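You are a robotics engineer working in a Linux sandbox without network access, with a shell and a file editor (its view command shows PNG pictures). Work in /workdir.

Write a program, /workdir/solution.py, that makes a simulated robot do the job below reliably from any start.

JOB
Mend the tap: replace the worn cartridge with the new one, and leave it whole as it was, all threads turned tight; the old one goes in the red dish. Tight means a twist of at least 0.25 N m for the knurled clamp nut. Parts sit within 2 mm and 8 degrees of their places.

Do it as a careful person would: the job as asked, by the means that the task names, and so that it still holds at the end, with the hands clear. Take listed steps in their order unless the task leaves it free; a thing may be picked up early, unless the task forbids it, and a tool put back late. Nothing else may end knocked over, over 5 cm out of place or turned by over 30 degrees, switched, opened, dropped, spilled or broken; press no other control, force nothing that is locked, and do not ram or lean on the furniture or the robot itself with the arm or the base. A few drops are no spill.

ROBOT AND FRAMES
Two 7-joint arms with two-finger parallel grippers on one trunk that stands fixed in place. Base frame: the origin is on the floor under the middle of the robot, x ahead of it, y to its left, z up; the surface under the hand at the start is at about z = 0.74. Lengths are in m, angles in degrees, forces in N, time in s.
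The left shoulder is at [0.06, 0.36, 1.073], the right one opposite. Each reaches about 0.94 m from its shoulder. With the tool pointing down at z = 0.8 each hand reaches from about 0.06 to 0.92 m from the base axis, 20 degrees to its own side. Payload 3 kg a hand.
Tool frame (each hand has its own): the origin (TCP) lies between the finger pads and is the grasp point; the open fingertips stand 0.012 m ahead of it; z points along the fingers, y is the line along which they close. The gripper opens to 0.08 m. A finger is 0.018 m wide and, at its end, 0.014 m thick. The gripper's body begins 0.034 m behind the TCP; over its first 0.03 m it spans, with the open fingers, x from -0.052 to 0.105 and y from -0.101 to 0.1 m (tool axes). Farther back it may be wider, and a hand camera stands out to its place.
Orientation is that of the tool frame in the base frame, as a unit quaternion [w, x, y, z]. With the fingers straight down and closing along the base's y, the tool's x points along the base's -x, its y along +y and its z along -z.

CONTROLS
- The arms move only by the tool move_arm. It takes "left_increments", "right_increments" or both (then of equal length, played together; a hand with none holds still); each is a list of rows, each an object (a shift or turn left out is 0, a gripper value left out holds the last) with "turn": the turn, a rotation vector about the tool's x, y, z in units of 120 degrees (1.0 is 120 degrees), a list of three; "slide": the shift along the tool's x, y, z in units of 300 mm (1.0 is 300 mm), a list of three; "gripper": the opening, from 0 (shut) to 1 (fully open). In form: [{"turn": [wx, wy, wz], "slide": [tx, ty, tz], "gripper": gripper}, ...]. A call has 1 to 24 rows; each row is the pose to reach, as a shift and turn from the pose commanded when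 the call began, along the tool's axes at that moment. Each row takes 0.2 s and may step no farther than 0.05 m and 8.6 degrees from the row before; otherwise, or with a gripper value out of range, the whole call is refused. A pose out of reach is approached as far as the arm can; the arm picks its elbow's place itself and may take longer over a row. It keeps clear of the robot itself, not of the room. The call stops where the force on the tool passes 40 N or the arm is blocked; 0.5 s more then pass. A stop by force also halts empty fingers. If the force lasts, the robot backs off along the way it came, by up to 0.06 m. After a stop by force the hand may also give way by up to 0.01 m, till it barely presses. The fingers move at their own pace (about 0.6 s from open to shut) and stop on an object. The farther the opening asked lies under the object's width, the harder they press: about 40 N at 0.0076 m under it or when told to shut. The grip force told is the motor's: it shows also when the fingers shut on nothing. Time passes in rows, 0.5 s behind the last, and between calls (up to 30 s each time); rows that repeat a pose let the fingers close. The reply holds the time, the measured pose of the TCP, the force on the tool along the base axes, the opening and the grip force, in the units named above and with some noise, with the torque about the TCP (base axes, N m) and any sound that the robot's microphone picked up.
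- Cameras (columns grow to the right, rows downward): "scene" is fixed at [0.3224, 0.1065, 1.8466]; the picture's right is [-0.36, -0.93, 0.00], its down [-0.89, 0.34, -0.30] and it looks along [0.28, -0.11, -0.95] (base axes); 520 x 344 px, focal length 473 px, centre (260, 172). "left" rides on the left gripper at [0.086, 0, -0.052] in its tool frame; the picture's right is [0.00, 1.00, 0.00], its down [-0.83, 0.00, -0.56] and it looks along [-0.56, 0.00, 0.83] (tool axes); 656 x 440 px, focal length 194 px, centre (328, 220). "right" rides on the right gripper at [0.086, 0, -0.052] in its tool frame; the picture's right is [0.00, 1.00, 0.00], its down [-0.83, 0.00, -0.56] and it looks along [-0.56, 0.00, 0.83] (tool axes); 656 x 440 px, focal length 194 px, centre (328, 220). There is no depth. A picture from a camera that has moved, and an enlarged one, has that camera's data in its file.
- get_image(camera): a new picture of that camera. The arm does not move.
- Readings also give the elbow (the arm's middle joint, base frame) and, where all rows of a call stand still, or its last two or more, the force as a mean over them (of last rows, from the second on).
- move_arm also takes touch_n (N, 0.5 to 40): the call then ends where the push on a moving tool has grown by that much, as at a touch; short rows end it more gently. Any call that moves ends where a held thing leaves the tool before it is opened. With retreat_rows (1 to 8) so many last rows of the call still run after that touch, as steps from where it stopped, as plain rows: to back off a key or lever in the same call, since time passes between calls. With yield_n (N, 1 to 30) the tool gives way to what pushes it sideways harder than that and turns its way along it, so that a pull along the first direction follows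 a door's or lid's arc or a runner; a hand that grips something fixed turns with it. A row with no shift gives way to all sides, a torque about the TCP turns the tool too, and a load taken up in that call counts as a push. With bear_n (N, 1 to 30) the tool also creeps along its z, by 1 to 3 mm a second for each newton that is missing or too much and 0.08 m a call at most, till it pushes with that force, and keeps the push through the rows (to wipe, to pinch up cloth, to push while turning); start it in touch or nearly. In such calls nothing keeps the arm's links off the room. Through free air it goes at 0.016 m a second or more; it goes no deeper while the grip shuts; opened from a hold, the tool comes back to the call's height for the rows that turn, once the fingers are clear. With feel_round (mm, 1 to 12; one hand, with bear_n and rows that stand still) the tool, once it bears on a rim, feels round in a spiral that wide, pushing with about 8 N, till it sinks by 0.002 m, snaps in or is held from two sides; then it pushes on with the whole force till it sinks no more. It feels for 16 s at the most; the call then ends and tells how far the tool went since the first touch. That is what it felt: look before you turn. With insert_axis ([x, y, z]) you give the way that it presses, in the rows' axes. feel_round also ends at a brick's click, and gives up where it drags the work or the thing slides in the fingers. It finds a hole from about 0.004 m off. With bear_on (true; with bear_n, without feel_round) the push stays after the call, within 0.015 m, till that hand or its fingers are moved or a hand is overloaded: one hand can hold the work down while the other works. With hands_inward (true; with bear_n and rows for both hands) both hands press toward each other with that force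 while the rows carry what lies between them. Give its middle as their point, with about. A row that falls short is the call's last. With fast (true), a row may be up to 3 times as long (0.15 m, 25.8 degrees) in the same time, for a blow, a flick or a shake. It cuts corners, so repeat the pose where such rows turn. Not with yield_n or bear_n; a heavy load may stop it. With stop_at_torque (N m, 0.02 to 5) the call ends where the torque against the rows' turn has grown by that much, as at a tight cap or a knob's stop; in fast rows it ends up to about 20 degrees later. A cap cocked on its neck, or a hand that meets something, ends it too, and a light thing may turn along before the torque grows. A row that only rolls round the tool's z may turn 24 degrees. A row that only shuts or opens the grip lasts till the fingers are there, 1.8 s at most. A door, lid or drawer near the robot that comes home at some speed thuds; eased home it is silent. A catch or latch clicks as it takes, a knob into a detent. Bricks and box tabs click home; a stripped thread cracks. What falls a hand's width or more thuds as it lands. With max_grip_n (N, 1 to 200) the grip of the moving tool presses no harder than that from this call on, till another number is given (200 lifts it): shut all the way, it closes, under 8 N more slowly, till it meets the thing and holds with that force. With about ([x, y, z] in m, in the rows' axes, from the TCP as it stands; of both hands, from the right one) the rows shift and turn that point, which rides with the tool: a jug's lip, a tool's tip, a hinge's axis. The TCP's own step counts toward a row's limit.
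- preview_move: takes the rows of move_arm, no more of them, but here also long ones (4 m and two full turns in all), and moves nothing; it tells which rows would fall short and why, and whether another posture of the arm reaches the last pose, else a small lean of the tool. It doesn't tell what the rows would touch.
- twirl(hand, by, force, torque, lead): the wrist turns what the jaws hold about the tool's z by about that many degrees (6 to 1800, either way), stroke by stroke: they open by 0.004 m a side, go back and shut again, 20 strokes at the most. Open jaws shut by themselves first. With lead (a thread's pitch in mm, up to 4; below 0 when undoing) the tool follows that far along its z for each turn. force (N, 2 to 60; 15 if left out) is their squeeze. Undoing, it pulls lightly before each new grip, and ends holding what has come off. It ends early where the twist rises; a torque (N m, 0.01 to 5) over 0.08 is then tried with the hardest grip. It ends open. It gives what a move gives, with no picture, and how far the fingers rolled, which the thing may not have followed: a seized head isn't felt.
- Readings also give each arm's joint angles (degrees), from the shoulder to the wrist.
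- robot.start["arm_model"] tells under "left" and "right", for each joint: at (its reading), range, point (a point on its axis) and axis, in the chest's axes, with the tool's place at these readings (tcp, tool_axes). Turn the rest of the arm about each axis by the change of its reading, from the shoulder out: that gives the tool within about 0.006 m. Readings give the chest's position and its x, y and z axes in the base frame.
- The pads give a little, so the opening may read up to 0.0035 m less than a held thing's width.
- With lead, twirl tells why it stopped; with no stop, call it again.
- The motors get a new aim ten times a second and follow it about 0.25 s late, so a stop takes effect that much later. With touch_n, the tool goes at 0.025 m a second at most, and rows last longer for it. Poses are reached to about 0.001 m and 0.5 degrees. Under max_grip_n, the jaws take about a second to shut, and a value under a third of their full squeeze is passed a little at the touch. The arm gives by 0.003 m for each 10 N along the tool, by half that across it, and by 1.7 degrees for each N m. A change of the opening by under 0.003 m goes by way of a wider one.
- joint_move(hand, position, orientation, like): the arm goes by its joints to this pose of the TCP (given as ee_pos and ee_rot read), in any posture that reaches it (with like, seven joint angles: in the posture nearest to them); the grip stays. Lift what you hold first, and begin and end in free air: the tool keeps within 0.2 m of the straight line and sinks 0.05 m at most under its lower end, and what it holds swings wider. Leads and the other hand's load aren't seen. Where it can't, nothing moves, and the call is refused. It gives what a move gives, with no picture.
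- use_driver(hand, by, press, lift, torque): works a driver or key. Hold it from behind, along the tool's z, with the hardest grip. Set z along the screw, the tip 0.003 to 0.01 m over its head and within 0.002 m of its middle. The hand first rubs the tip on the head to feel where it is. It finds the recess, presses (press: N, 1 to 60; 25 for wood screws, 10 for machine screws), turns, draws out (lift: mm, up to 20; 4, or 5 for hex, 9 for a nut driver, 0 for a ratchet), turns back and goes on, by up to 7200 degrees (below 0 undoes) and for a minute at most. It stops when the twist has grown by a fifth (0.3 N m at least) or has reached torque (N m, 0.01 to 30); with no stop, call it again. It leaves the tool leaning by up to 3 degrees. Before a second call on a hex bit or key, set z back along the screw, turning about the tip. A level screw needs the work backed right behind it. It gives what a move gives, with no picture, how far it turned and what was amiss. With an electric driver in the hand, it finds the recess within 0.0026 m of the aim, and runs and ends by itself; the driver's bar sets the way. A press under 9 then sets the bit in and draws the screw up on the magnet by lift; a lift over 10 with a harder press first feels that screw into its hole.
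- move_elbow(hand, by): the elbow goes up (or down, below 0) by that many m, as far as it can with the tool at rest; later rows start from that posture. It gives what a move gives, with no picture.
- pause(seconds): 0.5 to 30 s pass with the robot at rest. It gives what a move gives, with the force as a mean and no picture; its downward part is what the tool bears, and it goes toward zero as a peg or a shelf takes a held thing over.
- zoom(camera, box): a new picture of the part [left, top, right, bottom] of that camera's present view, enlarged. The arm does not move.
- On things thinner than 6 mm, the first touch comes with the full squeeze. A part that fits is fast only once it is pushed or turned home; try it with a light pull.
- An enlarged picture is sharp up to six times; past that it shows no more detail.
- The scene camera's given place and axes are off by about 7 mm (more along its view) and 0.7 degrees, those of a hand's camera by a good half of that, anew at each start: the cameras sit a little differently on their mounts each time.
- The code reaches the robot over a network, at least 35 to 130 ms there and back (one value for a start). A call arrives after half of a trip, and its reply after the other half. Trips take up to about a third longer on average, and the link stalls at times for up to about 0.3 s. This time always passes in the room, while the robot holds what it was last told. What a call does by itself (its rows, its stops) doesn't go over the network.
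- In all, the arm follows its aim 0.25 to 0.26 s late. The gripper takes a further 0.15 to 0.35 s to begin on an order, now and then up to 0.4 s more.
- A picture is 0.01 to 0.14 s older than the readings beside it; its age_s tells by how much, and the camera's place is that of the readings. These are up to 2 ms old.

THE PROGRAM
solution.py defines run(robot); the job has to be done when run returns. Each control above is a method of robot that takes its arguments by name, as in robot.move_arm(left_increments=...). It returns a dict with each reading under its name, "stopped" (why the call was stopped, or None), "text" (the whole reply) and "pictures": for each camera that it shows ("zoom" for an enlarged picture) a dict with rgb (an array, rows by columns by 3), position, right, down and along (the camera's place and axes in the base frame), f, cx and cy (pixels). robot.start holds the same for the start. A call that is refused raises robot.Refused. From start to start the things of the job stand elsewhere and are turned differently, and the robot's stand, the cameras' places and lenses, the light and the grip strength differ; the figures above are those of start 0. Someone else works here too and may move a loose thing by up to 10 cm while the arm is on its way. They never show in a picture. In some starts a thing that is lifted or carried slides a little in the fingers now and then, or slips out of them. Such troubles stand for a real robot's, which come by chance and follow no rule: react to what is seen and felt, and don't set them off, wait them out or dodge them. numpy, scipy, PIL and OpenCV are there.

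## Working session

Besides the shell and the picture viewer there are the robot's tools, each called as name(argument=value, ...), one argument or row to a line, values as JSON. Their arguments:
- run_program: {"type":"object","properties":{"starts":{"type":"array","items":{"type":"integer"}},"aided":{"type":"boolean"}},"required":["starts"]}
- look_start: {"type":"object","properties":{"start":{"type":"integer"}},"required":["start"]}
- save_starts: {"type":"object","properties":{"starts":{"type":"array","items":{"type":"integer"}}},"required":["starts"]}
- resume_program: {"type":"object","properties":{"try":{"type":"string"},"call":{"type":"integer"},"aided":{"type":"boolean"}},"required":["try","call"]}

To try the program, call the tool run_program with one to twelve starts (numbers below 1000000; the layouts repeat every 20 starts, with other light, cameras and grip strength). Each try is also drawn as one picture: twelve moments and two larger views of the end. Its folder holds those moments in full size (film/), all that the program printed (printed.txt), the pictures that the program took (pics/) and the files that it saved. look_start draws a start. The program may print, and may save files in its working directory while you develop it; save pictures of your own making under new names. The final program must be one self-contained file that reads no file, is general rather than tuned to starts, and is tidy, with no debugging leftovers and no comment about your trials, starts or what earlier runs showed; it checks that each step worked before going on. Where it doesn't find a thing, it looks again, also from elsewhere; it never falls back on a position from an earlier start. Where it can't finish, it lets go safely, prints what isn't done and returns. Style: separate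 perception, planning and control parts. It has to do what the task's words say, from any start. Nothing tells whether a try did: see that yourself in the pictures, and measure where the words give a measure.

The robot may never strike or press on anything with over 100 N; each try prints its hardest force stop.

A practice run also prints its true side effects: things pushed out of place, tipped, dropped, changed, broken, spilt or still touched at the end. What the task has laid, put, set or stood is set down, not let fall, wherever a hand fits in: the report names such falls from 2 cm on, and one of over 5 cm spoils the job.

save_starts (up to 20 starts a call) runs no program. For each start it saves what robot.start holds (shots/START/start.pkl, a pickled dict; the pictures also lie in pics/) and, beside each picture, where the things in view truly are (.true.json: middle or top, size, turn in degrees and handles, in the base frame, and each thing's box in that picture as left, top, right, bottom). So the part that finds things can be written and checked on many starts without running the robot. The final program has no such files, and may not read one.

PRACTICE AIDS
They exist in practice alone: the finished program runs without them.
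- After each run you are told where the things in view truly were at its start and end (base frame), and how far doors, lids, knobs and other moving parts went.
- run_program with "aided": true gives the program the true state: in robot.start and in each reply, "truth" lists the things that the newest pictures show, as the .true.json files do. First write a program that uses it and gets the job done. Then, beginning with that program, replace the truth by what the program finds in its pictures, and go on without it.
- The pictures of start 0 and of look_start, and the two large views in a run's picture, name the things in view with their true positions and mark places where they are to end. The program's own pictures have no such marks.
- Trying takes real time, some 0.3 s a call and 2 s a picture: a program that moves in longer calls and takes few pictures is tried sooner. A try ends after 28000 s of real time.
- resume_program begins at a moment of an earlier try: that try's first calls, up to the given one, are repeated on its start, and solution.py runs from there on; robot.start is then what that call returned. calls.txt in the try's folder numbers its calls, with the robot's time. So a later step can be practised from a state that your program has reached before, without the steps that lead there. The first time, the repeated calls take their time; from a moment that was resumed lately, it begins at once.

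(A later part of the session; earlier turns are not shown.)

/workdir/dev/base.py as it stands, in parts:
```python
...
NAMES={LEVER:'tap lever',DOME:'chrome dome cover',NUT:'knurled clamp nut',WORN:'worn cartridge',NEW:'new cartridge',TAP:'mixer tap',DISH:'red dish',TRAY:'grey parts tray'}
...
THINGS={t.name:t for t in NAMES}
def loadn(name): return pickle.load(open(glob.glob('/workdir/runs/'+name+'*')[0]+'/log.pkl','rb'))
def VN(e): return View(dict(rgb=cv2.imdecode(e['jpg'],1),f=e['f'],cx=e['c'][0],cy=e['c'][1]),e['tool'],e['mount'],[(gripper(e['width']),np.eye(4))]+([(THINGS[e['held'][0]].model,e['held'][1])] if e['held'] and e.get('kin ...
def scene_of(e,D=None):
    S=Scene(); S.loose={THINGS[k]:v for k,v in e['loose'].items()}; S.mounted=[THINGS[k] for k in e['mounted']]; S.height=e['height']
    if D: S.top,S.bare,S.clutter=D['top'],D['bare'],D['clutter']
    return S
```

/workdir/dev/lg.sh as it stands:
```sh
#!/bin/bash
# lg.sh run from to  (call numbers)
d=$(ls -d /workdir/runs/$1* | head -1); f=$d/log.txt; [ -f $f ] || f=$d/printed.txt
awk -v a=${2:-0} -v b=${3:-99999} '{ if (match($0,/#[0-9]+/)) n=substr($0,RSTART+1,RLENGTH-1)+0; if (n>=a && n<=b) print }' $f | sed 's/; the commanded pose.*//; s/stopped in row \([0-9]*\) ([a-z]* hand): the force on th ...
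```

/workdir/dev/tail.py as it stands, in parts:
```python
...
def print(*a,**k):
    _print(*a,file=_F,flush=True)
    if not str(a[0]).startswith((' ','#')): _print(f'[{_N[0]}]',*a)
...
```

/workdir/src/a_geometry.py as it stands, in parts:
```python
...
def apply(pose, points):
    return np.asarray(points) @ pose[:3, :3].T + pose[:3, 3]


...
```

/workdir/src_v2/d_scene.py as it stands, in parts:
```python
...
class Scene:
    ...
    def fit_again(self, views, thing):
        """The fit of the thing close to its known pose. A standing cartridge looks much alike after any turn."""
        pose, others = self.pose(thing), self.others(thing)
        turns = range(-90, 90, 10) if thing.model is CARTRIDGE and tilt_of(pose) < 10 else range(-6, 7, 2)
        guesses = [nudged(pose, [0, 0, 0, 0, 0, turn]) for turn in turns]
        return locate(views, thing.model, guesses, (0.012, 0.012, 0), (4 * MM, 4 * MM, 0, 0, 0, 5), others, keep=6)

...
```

```bash
cd /workdir; grep -h "twirl" runs/03[45]*/log.txt | grep -v ">>" | cut -c1-260 | head -50; ls runs/035_start12 runs/035_start7; cat dev/logs.py | head -30
```

```text
      #146 t=356 r twirl ['hand', 'force', 'by', 'lead'] p=[0.622, -0.0139, 0.867] F=[0.2, 0.5, -0.6] Tz=0.0 w=0.0734 g=0.2   -890.0 [-6.4, 43.9, 43.8, 99.9, -36.6, 51.5, -197.4]
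      #147 t=414 r twirl ['hand', 'force', 'by', 'lead'] p=[0.6215, -0.0146, 0.875] F=[0.0, 0.3, -0.2] Tz=-0.02 w=0.0483 g=17.2  it has come off its thread and is still held -600.0 [-8.5, 44.2, 46.4, 100.1, -38.4, 52.7, -195.8]
      #609 t=1592 r twirl ['hand', 'force', 'by', 'lead'] p=[0.6169, -0.0172, 0.8733] F=[0.6, 0.5, -0.6] Tz=-0.06 w=0.0243 g=29.2  the grip shut on nothing -37.0 [21.4, 30.3, 10.9, 109.7, -14.7, 33.6, -9.3]
      #610 t=1634 r twirl ['hand', 'force', 'by', 'lead'] p=[0.6196, -0.015, 0.878] F=[0.1, -0.6, -0.2] Tz=0.01 w=0.0383 g=0.0  it turns too hard, or the strokes slip, at about 0.39 N m -204.0 [14.8, 31.6, 18.3, 107.6, -20.9, 37.4, -44.4]
      #611 t=1666 r twirl ['hand', 'force', 'by', 'lead'] p=[0.6206, -0.0124, 0.885] F=[1.2, -0.5, 0.4] Tz=-0.08 w=0.0121 g=17.3  the grip shut on nothing -161.0 [16.4, 31.5, 16.7, 105.7, -14.2, 40.2, -28.4]
      #612 t=1697 r twirl ['hand', 'force', 'by', 'lead'] p=[0.6247, -0.015, 0.8857] F=[-0.8, 0.1, 0.7] Tz=-0.03 w=0.0201 g=0.0  it turns too hard, or the strokes slip, at about 0.60 N m -91.0 [0.8, 36.4, 34.4, 103.4, -30.6, 45.5, -123.1]
      #125 t=312 r twirl ['hand', 'force', 'by', 'lead'] p=[0.5819, -0.1079, 0.8671] F=[0.8, -0.4, 0.1] Tz=-0.03 w=0.0737 g=0.0   -900.0 [-20.7, 33.0, 47.7, 118.9, -36.9, 43.9, -201.3]
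      #126 t=345 r twirl ['hand', 'force', 'by', 'lead'] p=[0.5825, -0.1074, 0.875] F=[-0.3, -0.3, 0.0] Tz=-0.04 w=0.0485 g=18.7  it has come off its thread and is still held -360.0 [-21.5, 32.4, 48.9, 118.9, -37.0, 44.8, -201.0]
      #146 t=423 r twirl ['hand', 'force', 'by', 'lead'] p=[0.5821, -0.107, 0.876] F=[0.0, -0.3, -0.4] Tz=0.01 w=0.0485 g=19.0  it has come off its thread and is still held -361.0 [-18.0, 30.1, 44.9, 119.4, -31.7, 42.9, -204.1]
      #133 t=332 r twirl ['hand', 'force', 'by', 'lead'] p=[0.4431, -0.0178, 0.8683] F=[-0.3, 0.1, -0.1] Tz=0.03 w=0.0713 g=0.1   -900.0 [-19.6, 28.6, 59.7, 132.0, -40.6, 40.6, -203.8]
      #134 t=366 r twirl ['hand', 'force', 'by', 'lead'] p=[0.4428, -0.0171, 0.8751] F=[0.2, -0.1, -0.8] Tz=-0.02 w=0.0472 g=17.5  it has come off its thread and is still held -360.0 [-22.7, 29.9, 63.3, 131.8, -42.8, 42.5, -202.3]
      #154 t=448 r twirl ['hand', 'force', 'by', 'lead'] p=[0.4433, -0.0206, 0.8785] F=[0.0, 0.0, -0.8] Tz=0.01 w=0.0482 g=21.0  it has come off its thread and is still held -361.0 [-13.5, 21.1, 53.4, 134.0, -29.5, 36.5, -205.1]
      #357 t=1072 r twirl ['hand', 'force', 'by', 'lead'] p=[0.7156, -0.0888, 0.8688] F=[0.3, -0.1, 0.0] Tz=0.02 w=0.0737 g=0.0   -890.0 [-7.0, 49.5, 38.5, 85.9, -35.3, 57.0, -195.9]
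      #358 t=1105 r twirl ['hand', 'force', 'by', 'lead'] p=[0.7146, -0.0905, 0.8757] F=[-0.3, 0.5, -1.3] Tz=0.01 w=0.0484 g=17.6  it has come off its thread and is still held -360.0 [-7.9, 49.1, 39.7, 86.0, -35.7, 58.1, -195.9]
      #380 t=1197 r twirl ['hand', 'force', 'by', 'lead'] p=[0.7148, -0.0882, 0.8767] F=[1.0, 0.1, -0.1] Tz=-0.01 w=0.0481 g=17.5  it has come off its thread and is still held -352.0 [-5.0, 47.2, 35.3, 86.5, -30.8, 56.0, -195.3]
      #129 t=319 l twirl ['hand', 'force', 'by', 'lead'] p=[0.6267, 0.0515, 0.8688] F=[0.6, 0.4, 0.2] Tz=0.0 w=0.0734 g=0.1   -900.0 [45.6, 33.2, -18.6, 104.5, 14.4, 45.5, 118.8]
      #130 t=352 l twirl ['hand', 'force', 'by', 'lead'] p=[0.6262, 0.0519, 0.8758] F=[0.8, 0.4, -0.3] Tz=0.0 w=0.0487 g=18.1  it has come off its thread and is still held -360.0 [48.3, 32.9, -21.6, 104.7, 16.5, 46.2, 117.7]
      #151 t=450 l twirl ['hand', 'force', 'by', 'lead'] p=[0.6285, 0.0636, 0.8808] F=[0.0, 0.3, 0.4] Tz=0.0 w=0.0477 g=18.1  it has come off its thread and is still held -470.0 [86.5, 67.7, -75.9, 101.5, 69.8, 72.6, 118.3]
      #332 t=918 r twirl ['hand', 'force', 'by', 'lead'] p=[0.6285, 0.0636, 0.863] F=[-0.5, 0.2, 1.2] Tz=-0.04 w=0.0736 g=0.0   800.0 [37.1, 42.2, -0.4, 87.3, 0.2, 50.7, 35.5]
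      #334 t=952 r twirl ['hand', 'force', 'by', 'lead', 'torque'] p=[0.6289, 0.0636, 0.8617] F=[-0.2, 0.6, -0.2] Tz=0.0 w=0.0728 g=0.1  the twist at the wrist rose to the torque asked for 312.0 [37.5, 42.3, -1.0, 87.6, 1.0, 50.2, 49.7]
      #144 t=346 r twirl ['hand', 'force', 'by', 'lead'] p=[0.4981, -0.0059, 0.867] F=[-0.3, -1.0, -0.2] Tz=-0.01 w=0.0735 g=0.1   -900.0 [-8.8, 30.3, 47.9, 122.8, -34.8, 41.3, -201.4]
      #145 t=378 r twirl ['hand', 'force', 'by', 'lead'] p=[0.4981, -0.0059, 0.8737] F=[-0.9, 0.4, -0.8] Tz=0.01 w=0.0487 g=19.0  it has come off its thread and is still held -360.0 [-12.4, 31.3, 51.8, 122.8, -36.9, 42.6, -200.0]
      #165 t=478 r twirl ['hand', 'force', 'by', 'lead'] p=[0.4942, 0.0119, 0.872] F=[0.4, 0.4, 0.5] Tz=0.0 w=0.0003 g=0.1  the grip shut on nothing -361.0 [24.6, 21.8, 16.0, 122.3, -9.7, 37.5, -34.5]
      #166 t=480 r twirl ['hand', 'force', 'by', 'lead'] p=[0.4942, 0.0119, 0.872] F=[1.3, -0.6, -0.9] Tz=0.02 w=0.0003 g=0.1  the jaws are shut, and hold nothing 0.0 [24.6, 21.8, 16.0, 122.3, -9.7, 37.5, -34.5]
      #167 t=483 r twirl ['hand', 'force', 'by', 'lead'] p=[0.4942, 0.0119, 0.872] F=[0.1, -0.6, 0.4] Tz=0.01 w=0.0003 g=0.1  the jaws are shut, and hold nothing 0.0 [24.6, 21.8, 16.0, 122.3, -9.7, 37.5, -34.5]
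      #168 t=485 r twirl ['hand', 'force', 'by', 'lead'] p=[0.4942, 0.0119, 0.872] F=[-0.4, 0.2, 0.4] Tz=-0.01 w=0.0003 g=0.0  the jaws are shut, and hold nothing 0.0 [24.6, 21.8, 16.0, 122.3, -9.7, 37.5, -34.5]
      #184 t=529 r twirl ['hand', 'force', 'by', 'lead'] p=[0.4882, -0.0206, 0.8731] F=[0.3, -0.1, -1.7] Tz=0.03 w=0.047 g=18.0  it has come off its thread and is still held -180.0 [-12.7, 27.3, 50.6, 126.9, -34.8, 39.5, -208.2]
      #123 t=309 l twirl ['hand', 'force', 'by', 'lead'] p=[0.5617, 0.0118, 0.8658] F=[-0.3, 0.6, -0.2] Tz=0.04 w=0.0712 g=0.0   -890.0 [54.4, 28.3, -20.1, 114.1, 13.6, 39.5, 119.3]
      #124 t=342 l twirl ['hand', 'force', 'by', 'lead'] p=[0.5617, 0.0116, 0.8727] F=[0.4, -0.4, -1.9] Tz=-0.02 w=0.0471 g=18.0  it has come off its thread and is still held -360.0 [55.0, 27.8, -20.9, 113.6, 14.2, 41.1, 119.0]
runs/035_start12:
calls.txt
film.png
log.txt
printed.txt
solution.py

runs/035_start7:
calls.txt
film.png
log.txt
printed.txt
solution.py
import pickle,glob,numpy as np,cv2
from PIL import Image,ImageDraw
def load(name): return pickle.load(open(glob.glob('/workdir/runs/'+name+'*')[0]+'/log.pkl','rb'))
def sheet(ims,labels=None,out='/workdir/pics/m.png',cols=3,scale=1.0):
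    ims=[Image.fromarray(np.clip(i,0,255).astype(np.uint8)).convert('RGB') for i in ims]
    W=int(max(i.width for i in ims)*scale);H=int(max(i.height for i in ims)*scale)
    M=Image.new('RGB',(W*min(cols,len(ims)),H*((len(ims)+cols-1)//cols)))
    for k,i in enumerate(ims):
        if scale!=1: i=i.resize((int(i.width*scale),int(i.height*scale)),Image.LANCZOS)
        if labels: ImageDraw.Draw(i).text((4,4),str(labels[k]),fill=(255,255,0))
        M.paste(i,(W*(k%cols),H*(k//cols)))
    M.save(out)
```

```bash
cd /workdir; grep -h "fit_again" runs/03[345]*/log.txt | awk '{k=$2" "$3; for(i=1;i<=NF;i++) if($i ~ /^s=/){s[k]=s[k]" "substr($i,3)}} END{for(k in s) print k, s[k]}' | python -c "
import sys,numpy as np
for l in sorted(sys.stdin):
    w=l.split(); v=np.array(w[2:],float); print(w[0],w[1],len(v),np.percentile(v,[0,5,25,50,75,100]).round(2))
"; grep -h "fit_again" runs/033_start2/log.txt | cut -c1-150 | head -8; dev/lg.sh 035_start7 190 260 | head -40
```

```text
fit_again1 clamp 26 [0.3  0.44 0.47 0.5  0.53 0.58]
fit_again1 dome 26 [0.   0.31 0.38 0.47 0.49 0.52]
fit_again1 lever 21 [0.38 0.41 0.43 0.44 0.47 0.5 ]
fit_again1 new 16 [0.34 0.34 0.37 0.44 0.45 0.46]
fit_again1 red 9 [0.29 0.29 0.32 0.41 0.55 0.59]
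fit_again1 tap 53 [0.13 0.23 0.45 0.47 0.48 0.51]
fit_again1 worn 24 [0.2  0.23 0.29 0.34 0.37 0.45]
fit_again3 dome 2 [0.   0.02 0.1  0.2  0.31 0.41]
fit_again3 red 2 [0.22 0.22 0.24 0.26 0.28 0.3 ]
fit_again3 tap 4 [0.16 0.16 0.18 0.22 0.28 0.32]
fit_again3 worn 9 [0.2  0.2  0.23 0.25 0.28 0.3 ]
   #53 fit_again1 tap s=0.46 p=[0.6958 0.0175 0.7392] yaw=-58.3 tilt=0.0  err [ 0.1  0.5 -0.3] tyaw -58.0 ttilt 0 (0.8s)
   #66 fit_again1 lever s=0.42 p=[0.5391 0.1229 0.7392] yaw=-79.7 tilt=0.0  err [ 0.2  0.4 -1.8] tyaw -80.0 ttilt 0 (0.4s)
   #68 fit_again1 tap s=0.45 p=[0.6958 0.0173 0.7392] yaw=-58.3 tilt=0.0  err [-0.   0.2 -0.3] tyaw -58.0 ttilt 0 (0.8s)
   #81 fit_again1 dome cover s=0.52 p=[ 0.552  -0.1014  0.7392] yaw=-72.6 tilt=0.0  err [ 0.  -0.4  0.1] tyaw -80.0 ttilt 0 (0.3s)
   #83 fit_again1 tap s=0.45 p=[0.6959 0.0171 0.7392] yaw=-58.3 tilt=0.0  err [ 0.1  0.1 -0.3] tyaw -58.0 ttilt 0 (0.8s)
   #100 fit_again1 clamp nut s=0.52 p=[0.54   0.4504 0.7392] yaw=-13.2 tilt=0.0  err [-0.   0.4 -0.8] tyaw -119.0 ttilt 0 (0.3s)
   #104 fit_again1 tap s=0.46 p=[0.696  0.0167 0.7392] yaw=-58.4 tilt=0.0  err [ 0.2 -0.3 -0.3] tyaw -58.0 ttilt 0 (0.8s)
   #111 fit_again1 red dish s=0.29 p=[ 0.6401 -0.2439  0.7392] yaw=62.6 tilt=0.0  err [ 0.1 -0.9 -1.1] tyaw -116.0 ttilt 0 (0.3s)
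 #193 t=508 r joint_move ['hand', 'position', 'orientation', 'like'] p=[0.5758, 0.0451, 1.0299] F=[-0.2, 0.8, -0.3] Tz=0.01 w=0.054 g=0.0 [37.8, 20.8, 0.4, 96.4, -0.2, 63.0, 68.0]
 #194 fit_around3 worn cartridge s=0.04 p=[ 0.4832 -0.0493 0.7571] yaw=115.6 tilt=90.0 err [ -61.1 -59.6 -121.9] tyaw -67.0 ttilt 56
 #194 fit_askew3 worn cartridge s=0.04 p=[ 0.4832 -0.0493 0.7571] yaw=115.6 tilt=90.0 err [ -61.1 -59.6 -121.9] tyaw -67.0 ttilt 56
 #196 t=522 r joint_move ['hand', 'position', 'orientation', 'like'] p=[0.4996, -0.3506, 1.2991] F=[-0.4, -0.1, 0.5] Tz=-0.01 w=0.054 g=0.1 [1.5, -19.3, -0.2, 105.5, -0.1, 93.6, 1.5]
 #199 fit_around1 worn cartridge s=0.13 p=[0.5671 0.0715 0.7571] yaw=149.0 tilt=90.0 err [ 8.8 76.6 -121.9] tyaw -67.0 ttilt 56
 #200 fit_around1 worn cartridge s=0.13 p=[0.7094 0.0679 0.7571] yaw=31.2 tilt=90.0 err [ 151.2 10.9 -121.9] tyaw -67.0 ttilt 56
 #201 fit_around1 worn cartridge s=0.13 p=[0.6079 0.0707 0.7571] yaw=-133.5 tilt=90.0 err [ 4.6 69.6 -121.9] tyaw -67.0 ttilt 56
 #202 fit_around1 worn cartridge s=0.13 p=[ 0.805 -0.0972 0.7571] yaw=-178.3 tilt=90.0 err [ 226.9 -86.9 -121.9] tyaw -67.0 ttilt 56
 #203 fit_around1 worn cartridge s=0.12 p=[ 0.8049 -0.0975 0.7571] yaw=-178.4 tilt=90.0 err [ 227. -87.2 -121.9] tyaw -67.0 ttilt 56
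 #204 fit_around1 worn cartridge s=0.11 p=[ 0.5666 -0.0502 0.7571] yaw=-57.5 tilt=90.0 err [ -40.9 -95.7 -121.9] tyaw -67.0 ttilt 56
 #206 t=552 l joint_move ['hand', 'position', 'orientation', 'like'] p=[0.685, 0.0947, 1.0299] F=[0.3, 0.5, 0.6] Tz=-0.02 w=0.0776 g=0.1 [22.1, 24.9, 1.0, 90.1, -0.3, 64.9, -49.7]
 #212 t=566 l joint_move ['hand', 'position', 'orientation', 'like'] p=[0.6035, -0.009, 1.0288] F=[-0.1, 0.1, -0.5] Tz=-0.01 w=0.0776 g=0.1 [32.6, 20.9, 1.7, 96.5, -0.5, 62.5, -148.3]
 #213 fit_around3 worn cartridge s=0.02 p=[0.594 0.0839 0.7751] yaw=-59.0 tilt=90.0 err [ -14.1 39.2 -103.9] tyaw -67.0 ttilt 56
 #213 fit_askew3 worn cartridge s=0.02 p=[0.594 0.0839 0.7751] yaw=-59.0 tilt=90.0 err [ -14.1 39.2 -103.9] tyaw -67.0 ttilt 56
 #220 t=595 r joint_move ['hand', 'position', 'orientation', 'like'] p=[0.7462, -0.048, 1.0894] F=[-0.4, 0.0, -0.1] Tz=-0.05 w=0.054 g=0.0 [25.2, 43.1, -1.5, 51.9, 0.9, 85.0, -150.5]
 #224 t=607 r joint_move ['hand', 'position', 'orientation', 'like'] p=[0.7597, -0.0817, 1.0899] F=[-0.4, 0.0, 0.0] Tz=0.01 w=0.054 g=0.0 [22.2, 43.0, -0.9, 51.8, 0.4, 85.2, 67.4]
 #225 fit_around3 worn cartridge s=0.14 p=[ 0.8249 -0.0968 0.7571] yaw=179.6 tilt=90.0 err [ 248.2 -86.6 -121.9] tyaw -67.0 ttilt 56
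 #225 fit_askew3 worn cartridge s=0.14 p=[ 0.8249 -0.0968 0.7571] yaw=179.6 tilt=90.0 err [ 248.2 -86.6 -121.9] tyaw -67.0 ttilt 56
 #230 fit_around1 worn cartridge s=0.12 p=[0.5165 0.0616 0.7571] yaw=157.3 tilt=90.0 err [ -46.5 69.1 -121.9] tyaw -67.0 ttilt 56
 #231 fit_around1 worn cartridge s=0.09 p=[0.4171 0.0203 0.7571] yaw=-179.9 tilt=90.0 err [-160. 30.5 -121.9] tyaw -67.0 ttilt 56
 #232 fit_around1 worn cartridge s=0.09 p=[ 0.4169 -0.1271 0.7571] yaw=0.1 tilt=90.0 err [-160. -189.4 -121.9] tyaw -67.0 ttilt 56
 #233 fit_around1 worn cartridge s=0.08 p=[0.417 0.032 0.7571] yaw=0.1 tilt=90.0 err [-160. -30.2 -121.9] tyaw -67.0 ttilt 56
 #234 fit_around1 worn cartridge s=0.10 p=[ 0.4169 -0.0993 0.7571] yaw=179.9 tilt=90.0 err [-160. -89. -121.9] tyaw -67.0 ttilt 56
 #235 fit_around1 worn cartridge s=0.09 p=[0.417 0.1225 0.7571] yaw=180.0 tilt=90.0 err [-160. 132.7 -121.9] tyaw -67.0 ttilt 56
 #239 fit_around1 worn cartridge s=0.07 p=[ 1.0691 -0.5522 0.7571] yaw=89.7 tilt=90.0 err [ 528.4 -578.4 -121.9] tyaw -67.0 ttilt 56
 #240 fit_around1 worn cartridge s=0.06 p=[ 0.9101 -0.5525 0.7571] yaw=89.1 tilt=90.0 err [ 369.4 -579. -121.9] tyaw -67.0 ttilt 56
 #241 fit_around1 worn cartridge s=0.06 p=[ 0.9157 -0.5528 0.7571] yaw=90.1 tilt=90.0 err [ 374.9 -578.8 -121.9] tyaw -67.0 ttilt 56
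 #242 fit_around1 worn cartridge s=0.09 p=[ 0.6663 -0.6285 0.7571] yaw=90.4 tilt=90.0 err [ 125.5 -654.2 -121.9] tyaw -67.0 ttilt 56
 #243 fit_around1 worn cartridge s=0.06 p=[ 0.8229 -0.553 0.7571] yaw=90.2 tilt=90.0 err [ 282.2 -578.9 -121.9] tyaw -67.0 ttilt 56
 #244 fit_around1 worn cartridge s=0.15 p=[ 1.1594 -0.4841 0.7571] yaw=10.9 tilt=90.0 err [ 589.3 -545.7 -121.9] tyaw -67.0 ttilt 56
 #252 t=690 r joint_move ['hand', 'position', 'orientation', 'like'] p=[0.83, -0.4253, 1.0293] F=[0.0, 0.8, 0.0] Tz=0.02 w=0.054 g=0.0 [-4.3, 48.9, -0.9, 50.6, 0.3, 80.5, 66.4]
 #253 fit_around3 worn cartridge s=0.10 p=[ 1.1612 -0.4838 0.7571] yaw=1.4 tilt=90.0 err [ 585.1 -546. -121.9] tyaw -67.0 ttilt 56
 #253 fit_askew3 worn cartridge s=0.10 p=[ 1.1612 -0.4838 0.7571] yaw=1.4 tilt=90.0 err [ 585.1 -546. -121.9] tyaw -67.0 ttilt 56
 #256 fit_around1 worn cartridge s=0.06 p=[1.0244 0.5944 0.7571] yaw=89.7 tilt=90.0 err [ 483.7 568.2 -121.9] tyaw -67.0 ttilt 56
 #257 fit_around1 worn cartridge s=0.10 p=[1.1208 0.6256 0.7571] yaw=50.6 tilt=90.0 err [ 571.8 576.6 -121.9] tyaw -67.0 ttilt 56
 #258 fit_around1 worn cartridge s=0.18 p=[1.1441 0.5934 0.7571] yaw=49.7 tilt=90.0 err [ 594.7 544. -121.9] tyaw -67.0 ttilt 56
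 #259 fit_around1 worn cartridge s=0.06 p=[0.7025 0.5955 0.7571] yaw=89.7 tilt=90.0 err [ 161.7 569.3 -121.9] tyaw -67.0 ttilt 56
 #260 fit_around1 worn cartridge s=0.06 p=[0.8249 0.5949 0.7571] yaw=90.2 tilt=90.0 err [ 284.1 569. -121.9] tyaw -67.0 ttilt 56
```

```bash
cd /workdir; grep  "fit_again.* \(worn\|red\)" runs/03[2345]*/log.txt | sed 's/runs.//; s/.log.txt://' | cut -c1-160
```

```text
032_start1   #106 fit_again worn cartridge s=0.39 p=[ 0.5157 -0.1208  0.8199] yaw=-48.3 tilt=0.0  err [ 0.7  0.2 -0.9] tyaw -49.0 ttilt 0 (0.4s)
032_start1   #112 fit_again red dish s=0.38 p=[ 0.4988 -0.3909  0.7399] yaw=28.5 tilt=0.0  err [-1.2 -0.9 -0.4] tyaw -62.0 ttilt 0 (0.4s)
032_start1   #117 fit_again red dish s=0.38 p=[ 0.499  -0.3912  0.7399] yaw=28.6 tilt=0.0  err [-1.  -1.2 -0.4] tyaw -62.0 ttilt 0 (0.4s)
032_start1   #120 fit_again red dish s=0.34 p=[ 0.4964 -0.3926  0.7399] yaw=28.5 tilt=0.0  err [-3.6 -2.6 -0.4] tyaw -62.0 ttilt 0 (0.4s)
032_start1   #125 fit_again worn cartridge s=0.43 p=[ 0.4988 -0.3913  0.7439] yaw=-139.9 tilt=0.0  err [-0.2 -0.3  0.1] tyaw -140.0 ttilt 0 (0.5s)
032_start1   #126 fit_again red dish s=0.36 p=[ 0.4992 -0.3912  0.7399] yaw=28.5 tilt=0.0  err [-0.8 -1.2 -0.4] tyaw -62.0 ttilt 0 (0.4s)
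032_start1   #208 fit_again worn cartridge s=0.44 p=[ 0.4986 -0.3912  0.7439] yaw=-139.8 tilt=0.0  err [-0.4 -0.2  0.1] tyaw -140.0 ttilt 0 (0.6s)
032_start1   #209 fit_again red dish s=0.35 p=[ 0.4991 -0.3911  0.7399] yaw=28.5 tilt=0.0  err [-0.9 -1.1 -0.4] tyaw -62.0 ttilt 0 (0.4s)
032_start9   #99 fit_again worn cartridge s=0.40 p=[ 0.6747 -0.072   0.8199] yaw=-97.0 tilt=0.0  err [-0.3 -1.  -0.9] tyaw -97.0 ttilt 0 (0.4s)
032_start9   #104 fit_again red dish s=0.45 p=[ 0.5722 -0.3044  0.7399] yaw=11.8 tilt=0.0  err [-0.8 -0.4 -0.4] tyaw -78.0 ttilt 0 (0.4s)
032_start9   #108 fit_again red dish s=0.36 p=[ 0.572  -0.3048  0.7399] yaw=11.9 tilt=0.0  err [-1.  -0.8 -0.4] tyaw -78.0 ttilt 0 (0.3s)
032_start9   #114 fit_again worn cartridge s=0.44 p=[ 0.5721 -0.3051  0.7439] yaw=-119.8 tilt=0.0  err [ 0.1 -0.1  0.1] tyaw -120.0 ttilt 0 (0.6s)
032_start9   #115 fit_again red dish s=0.48 p=[ 0.5726 -0.3044  0.7399] yaw=11.9 tilt=0.0  err [-0.4 -0.4 -0.4] tyaw -78.0 ttilt 0 (0.4s)
032_start9   #195 fit_again worn cartridge s=0.42 p=[ 0.5719 -0.3052  0.7439] yaw=-119.7 tilt=0.0  err [-0.1 -0.2  0.1] tyaw -120.0 ttilt 0 (0.6s)
032_start9   #196 fit_again red dish s=0.49 p=[ 0.5722 -0.3046  0.7399] yaw=12.0 tilt=0.0  err [-0.8 -0.6 -0.4] tyaw -78.0 ttilt 0 (0.4s)
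033_start2   #111 fit_again1 red dish s=0.29 p=[ 0.6401 -0.2439  0.7392] yaw=62.6 tilt=0.0  err [ 0.1 -0.9 -1.1] tyaw -116.0 ttilt 0 (0.3s)
033_start2   #119 fit_again3 red dish s=0.22 p=[ 0.6403 -0.2419  0.7392] yaw=61.9 tilt=0.0  err [ 0.3  1.1 -1.1] tyaw -116.0 ttilt 0 (0.9s)
033_start2   #127 fit_again1 worn cartridge s=0.39 p=[ 0.6404 -0.2423  0.7432] yaw=-120.1 tilt=0.0  err [ 0.4 -0.3 -0.6] tyaw -120.0 ttilt 0 (0.6s)
033_start2   #128 fit_again1 red dish s=0.29 p=[ 0.64   -0.2435  0.7392] yaw=62.9 tilt=0.0  err [ 0.  -0.5 -1.1] tyaw -116.0 ttilt 0 (0.3s)
033_start2   #137 fit_again3 red dish s=0.30 p=[ 0.6402 -0.2421  0.7392] yaw=63.2 tilt=0.0  err [ 0.2  0.9 -1.1] tyaw -116.0 ttilt 0 (0.8s)
033_start2   #224 fit_again1 worn cartridge s=0.40 p=[ 0.6406 -0.2418  0.7432] yaw=-120.2 tilt=0.0  err [ 0.6  0.2 -0.6] tyaw -120.0 ttilt 0 (0.4s)
033_start2   #225 fit_again1 red dish s=0.41 p=[ 0.6395 -0.2437  0.7392] yaw=64.2 tilt=0.0  err [-0.5 -0.7 -1.1] tyaw -116.0 ttilt 0 (0.3s)
033_start9   #110 fit_again1 red dish s=0.41 p=[ 0.5725 -0.3044  0.7391] yaw=11.9 tilt=0.0  err [-0.5 -0.4 -1.2] tyaw -78.0 ttilt 0 (0.3s)
033_start9   #118 fit_again1 worn cartridge s=0.38 p=[ 0.5729 -0.3042  0.7431] yaw=-120.0 tilt=0.0  err [-0.1 -0.2 -0.7] tyaw -120.0 ttilt 0 (0.6s)
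033_start9   #119 fit_again1 red dish s=0.44 p=[ 0.5725 -0.3044  0.7391] yaw=11.9 tilt=0.0  err [-0.5 -0.4 -1.2] tyaw -78.0 ttilt 0 (0.3s)
033_start9   #213 fit_again1 worn cartridge s=0.40 p=[ 0.5733 -0.3042  0.7431] yaw=-119.8 tilt=0.0  err [ 0.3 -0.2 -0.7] tyaw -120.0 ttilt 0 (0.5s)
033_start9   #214 fit_again1 red dish s=0.32 p=[ 0.5726 -0.3052  0.7391] yaw=12.2 tilt=0.0  err [-0.4 -1.2 -1.2] tyaw -78.0 ttilt 0 (0.3s)
034_start4   #209 fit_again1 worn cartridge s=0.41 p=[ 0.6185 -0.3248  0.7432] yaw=49.5 tilt=0.0  err [-0.5  0.2 -0.5] tyaw -131.0 ttilt 0 (0.7s)
034_start4   #210 fit_again1 red dish s=0.56 p=[ 0.6167 -0.324   0.7392] yaw=81.8 tilt=0.0  err [-0.3  0.  -1. ] tyaw -98.0 ttilt 0 (0.3s)
034_start5   #204 fit_again1 worn cartridge s=0.36 p=[ 0.4953 -0.1344  0.7568] yaw=-115.3 tilt=88.9  err [ 0.5 -0.   0.6] tyaw -115.0 ttilt 90 (0.5s)
034_start5   #206 fit_again1 worn cartridge s=0.26 p=[ 0.4948 -0.1342  0.7568] yaw=-115.7 tilt=88.9  err [0.2 0.5 0.6] tyaw -115.0 ttilt 90 (1.3s)
034_start5   #214 fit_again3 worn cartridge s=0.25 p=[ 0.4946 -0.1339  0.7568] yaw=-115.1 tilt=88.9  err [-0.3  0.4  0.6] tyaw -115.0 ttilt 90 (1.2s)
034_start5   #232 fit_again1 worn cartridge s=0.37 p=[ 0.4946 -0.1339  0.7561] yaw=-114.9 tilt=88.6  err [-0.3  0.4 -0. ] tyaw -115.0 ttilt 90 (0.4s)
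034_start5   #234 fit_again1 worn cartridge s=0.28 p=[ 0.4936 -0.1335  0.7561] yaw=-115.2 tilt=88.6  err [-1.1  1.  -0. ] tyaw -115.0 ttilt 90 (0.4s)
034_start5   #242 fit_again3 worn cartridge s=0.30 p=[ 0.4949 -0.1337  0.7561] yaw=-114.9 tilt=88.6  err [ 0.1  0.6 -0. ] tyaw -115.0 ttilt 90 (1.6s)
034_start5   #264 fit_again1 worn cartridge s=0.37 p=[ 0.4946 -0.1338  0.7563] yaw=-115.3 tilt=89.2  err [-0.2  0.7 -0.2] tyaw -115.0 ttilt 90 (0.4s)
034_start5   #266 fit_again1 worn cartridge s=0.31 p=[ 0.4935 -0.1337  0.7563] yaw=-115.2 tilt=89.2  err [-1.3  0.8 -0.2] tyaw -115.0 ttilt 90 (0.4s)
034_start5   #282 fit_again1 worn cartridge s=0.37 p=[ 0.4942 -0.1341  0.7562] yaw=-114.9 tilt=88.7  err [-0.7  0.3  0.1] tyaw -115.0 ttilt 90 (0.4s)
034_start5   #284 fit_again1 worn cartridge s=0.29 p=[ 0.4936 -0.1336  0.7562] yaw=-115.1 tilt=88.7  err [-1.2  0.8  0.1] tyaw -115.0 ttilt 90 (0.4s)
034_start5   #292 fit_again3 worn cartridge s=0.28 p=[ 0.4951 -0.1335  0.7562] yaw=-114.8 tilt=88.7  err [0.2 0.7 0.1] tyaw -115.0 ttilt 90 (1.2s)
034_start5   #310 fit_again1 worn cartridge s=0.37 p=[ 0.495  -0.134   0.7564] yaw=-115.2 tilt=88.5  err [0.2 0.5 0.3] tyaw -115.0 ttilt 90 (1.0s)
034_start5   #312 fit_again1 worn cartridge s=0.27 p=[ 0.4948 -0.1341  0.7564] yaw=-115.1 tilt=88.5  err [0.  0.3 0.3] tyaw -115.0 ttilt 90 (0.9s)
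034_start5   #320 fit_again3 worn cartridge s=0.30 p=[ 0.4946 -0.1339  0.7564] yaw=-115.4 tilt=88.5  err [-0.1  0.7  0.3] tyaw -115.0 ttilt 90 (1.3s)
035_start11   #227 fit_again1 worn cartridge s=0.37 p=[0.7567 0.0086 0.7573] yaw=-170.6 tilt=90.0  err [ 0.8  0.3 -0.7] tyaw -170.0 ttilt 90 (0.6s)
035_start11   #229 fit_again1 worn cartridge s=0.33 p=[0.7561 0.0085 0.7573] yaw=-170.7 tilt=90.0  err [ 0.3  0.3 -0.7] tyaw -170.0 ttilt 90 (0.7s)
035_start11   #237 fit_again1 red dish s=0.59 p=[ 0.6931 -0.1941  0.7398] yaw=21.7 tilt=0.0  err [-0.9 -0.1 -0.5] tyaw -68.0 ttilt 0 (0.5s)
035_start11   #245 fit_again1 worn cartridge s=0.45 p=[ 0.6753 -0.224   0.7613] yaw=149.7 tilt=90.0  err [-0.4  0.3 -0.7] tyaw 150.0 ttilt 90 (0.6s)
035_start11   #246 fit_again1 red dish s=0.55 p=[ 0.6938 -0.1942  0.7398] yaw=21.8 tilt=0.0  err [-0.2 -0.2 -0.5] tyaw -68.0 ttilt 0 (1.0s)
035_start12   #320 fit_again1 worn cartridge s=0.30 p=[ 0.7344 -0.1664  0.7563] yaw=174.1 tilt=91.7  err [ 0.1 -0.4 -1.7] tyaw 175.0 ttilt 90 (0.6s)
035_start12   #329 fit_again3 worn cartridge s=0.20 p=[ 0.7344 -0.1663  0.7563] yaw=174.3 tilt=91.7  err [-0.1 -0.3 -1.7] tyaw 175.0 ttilt 90 (1.6s)
035_start12   #332 fit_again1 worn cartridge s=0.20 p=[ 0.7397 -0.1665  0.7563] yaw=172.6 tilt=91.7  err [ 6.3 -0.6 -1.7] tyaw 175.0 ttilt 90 (0.8s)
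035_start12   #342 fit_again3 worn cartridge s=0.20 p=[ 0.7336 -0.1665  0.7563] yaw=173.4 tilt=91.7  err [-0.3 -0.5 -1.7] tyaw 175.0 ttilt 90 (1.7s)
035_start12   #366 fit_again1 worn cartridge s=0.30 p=[ 0.7357 -0.1665  0.7548] yaw=178.1 tilt=90.4  err [ 0.1 -0.4 -2.4] tyaw 176.0 ttilt 90 (0.8s)
035_start12   #368 fit_again1 worn cartridge s=0.23 p=[ 0.739  -0.1664  0.7548] yaw=175.6 tilt=90.4  err [ 5.  -0.5 -2.4] tyaw 176.0 ttilt 90 (0.6s)
035_start12   #378 fit_again3 worn cartridge s=0.25 p=[ 0.7349 -0.1668  0.7548] yaw=177.9 tilt=90.4  err [-0.6 -0.7 -2.4] tyaw 176.0 ttilt 90 (1.7s)
035_start12   #402 fit_again1 worn cartridge s=0.29 p=[ 0.7358 -0.1667  0.7563] yaw=174.6 tilt=91.5  err [ 0.  -0.6 -1.6] tyaw 177.0 ttilt 90 (0.8s)
035_start12   #411 fit_again3 worn cartridge s=0.23 p=[ 0.7361 -0.1667  0.7563] yaw=174.7 tilt=91.5  err [ 0.3 -0.6 -1.6] tyaw 177.0 ttilt 90 (2.2s)
035_start12   #414 fit_again1 worn cartridge s=0.27 p=[ 0.7367 -0.1667  0.7563] yaw=170.6 tilt=91.5  err [ 3.4 -0.9 -1.6] tyaw 177.0 ttilt 90 (0.5s)
035_start12   #424 fit_again3 worn cartridge s=0.23 p=[ 0.7357 -0.1663  0.7563] yaw=174.6 tilt=91.5  err [-0.1 -0.2 -1.6] tyaw 177.0 ttilt 90 (1.6s)
```

```bash
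cd /workdir; cat dev/show.py; python - <<'EOF'
import sys; sys.path.insert(0,'dev')
from base import *
D=loadn('033_start2')
print([(e['call'],e.get('kind'),e.get('thing')) for e in D['log'] if 105<e['call']<140])
EOF
```

```text
from base import *
# show.py run call call ... [-raw]
D=loadn(sys.argv[1]); ims=[];lab=[]; raw='-raw' in sys.argv
calls=[]
for a in sys.argv[2:]:
    if a[0]=='-': continue
    calls+=range(int(a.split('-')[0]),int(a.split('-')[-1])+1)
for e in D['log']:
    if e['call'] in calls:
        v=VN(e); S=scene_of(e)
        ims.append(draw(v,[(THINGS[e['thing']].model,e['pose'],S.others(THINGS[e['thing']]) if e['kind']!='fit_held' else [])]) if 'kind' in e and not raw else v.rgb); lab.append(f"{e['call']} {e.get('kind','')} {e.get('thing','')} {e.get('score',0):.2f}")
n=len(ims); sheet(ims,lab,cols=2 if n<=4 else 3 if n<=9 else 4,scale=1 if n<=6 else .85 if n<=9 else .7)
[(111, 'fit_again', 'red dish'), (113, 'fit_again', 'red dish'), (115, 'fit_again', 'red dish'), (119, 'fit_again', 'red dish'), (122, 'fit_held', 'worn cartridge'), (127, 'fit_again', 'worn cartridge'), (128, 'fit_again', 'red dish'), (130, 'fit_again', 'red dish'), (133, 'fit_again', 'red dish'), (137, 'fit_again', 'red dish')]
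```

```bash
cd /workdir; python dev/show.py 033_start2 111-119 128-130
```

```text
(no output)
```

View /workdir/pics/m.png

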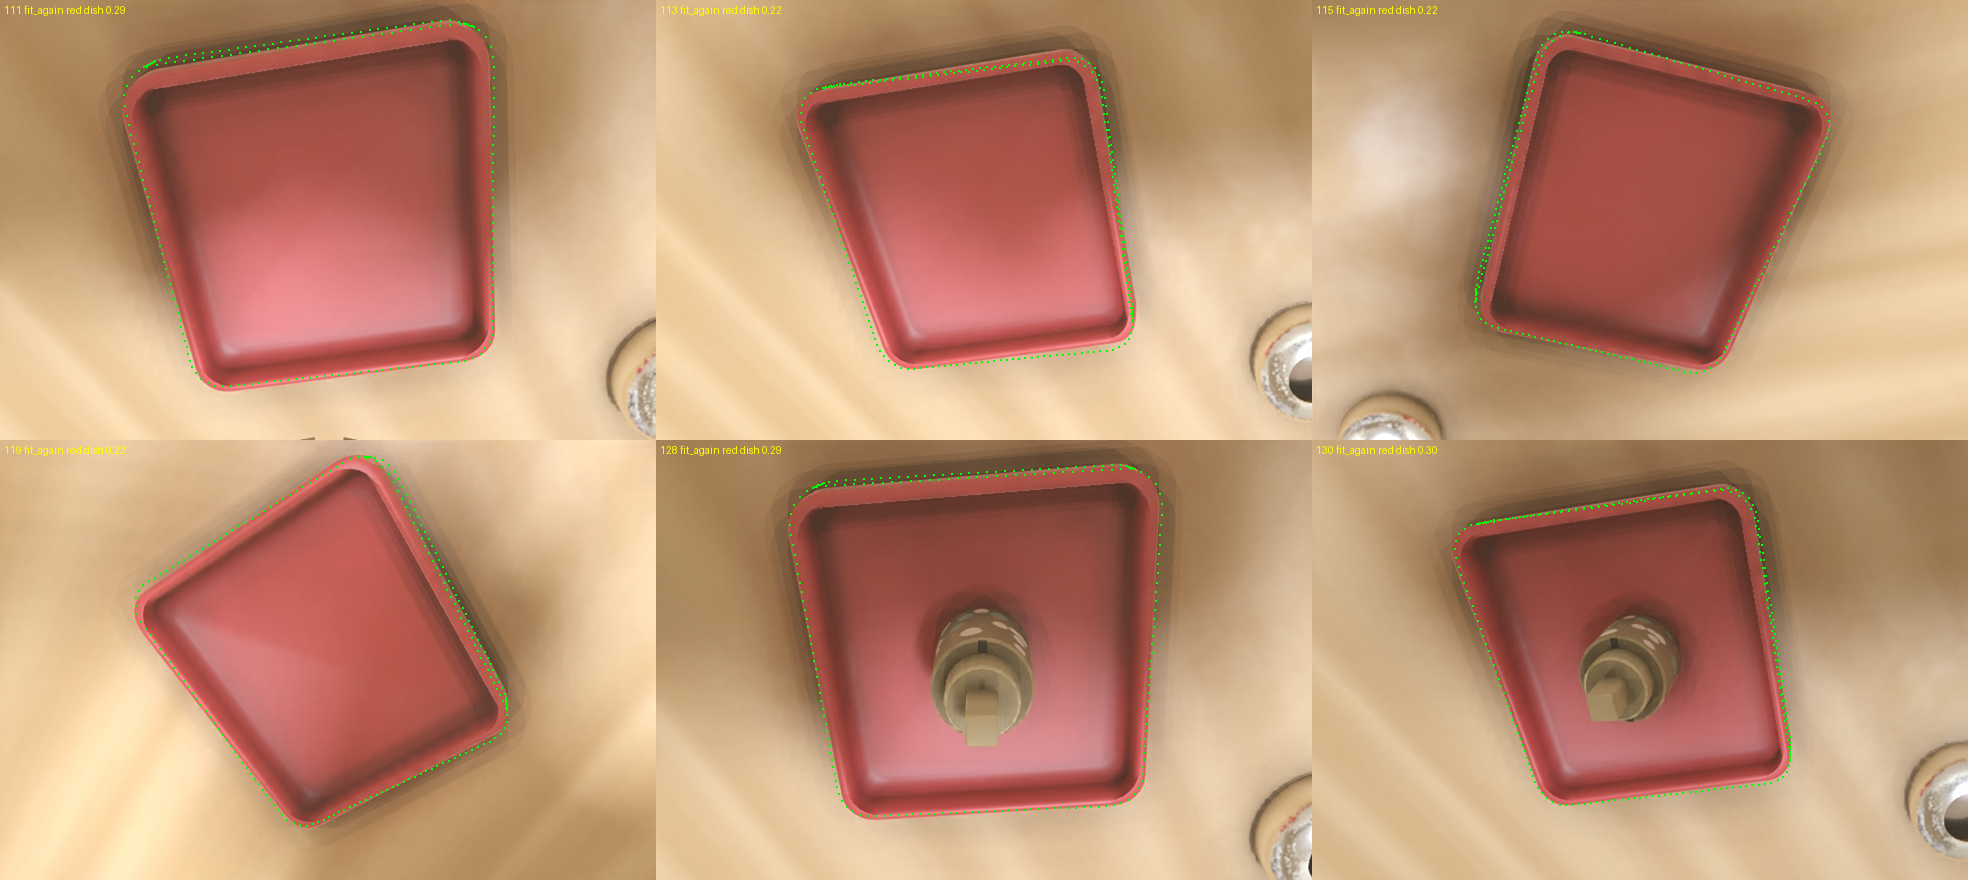

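```bash
cd /workdir; cat > dev/t28.py <<'EOF'
from base import *
for r in sys.argv[2:]:
    D=loadn(r); L=[e for e in D['log'] if e.get('kind')=='fit_again' and sys.argv[1] in e['thing']]
    for e in L:
        S=scene_of(e); th=THINGS[e['thing']]; t0=time.time(); s=S.fit_again([VN(e)],th)
        print(r,e['call'],round(e['score'],2),'->',round(s.score,2),((apply(s.pose,th.model.middle)-e['truth'][NAMES[th]]['centre'])*1000).round(1),round(time.time()-t0,1))
EOF
python dev/t28.py dish 033_start2 033_start9
```

```text
033_start2 111 0.29 -> 0.44 [ 0.1 -0.6 -1.1] 0.4
033_start2 113 0.22 -> 0.52 [-0.9  0.2 -1.1] 0.4
033_start2 115 0.22 -> 0.51 [ 0.1 -0.3 -1.1] 0.4
033_start2 119 0.22 -> 0.47 [ 0.3  0.3 -1.1] 0.3
033_start2 128 0.29 -> 0.55 [ 0.2  0.4 -1.1] 0.3
033_start2 130 0.3 -> 0.53 [-0.   0.1 -1.1] 0.4
033_start2 133 0.3 -> 0.49 [ 0.2 -0.  -1.1] 0.3
033_start2 137 0.3 -> 0.46 [ 0.1  0.8 -1.1] 0.3
033_start2 225 0.41 -> 0.53 [ 0.2  0.8 -1.1] 0.3
033_start9 110 0.41 -> 0.61 [-0.4 -0.3 -1.2] 0.3
033_start9 119 0.44 -> 0.61 [-0.5 -0.3 -1.2] 0.3
033_start9 214 0.32 -> 0.61 [-0.4 -0.4 -1.2] 0.3
```

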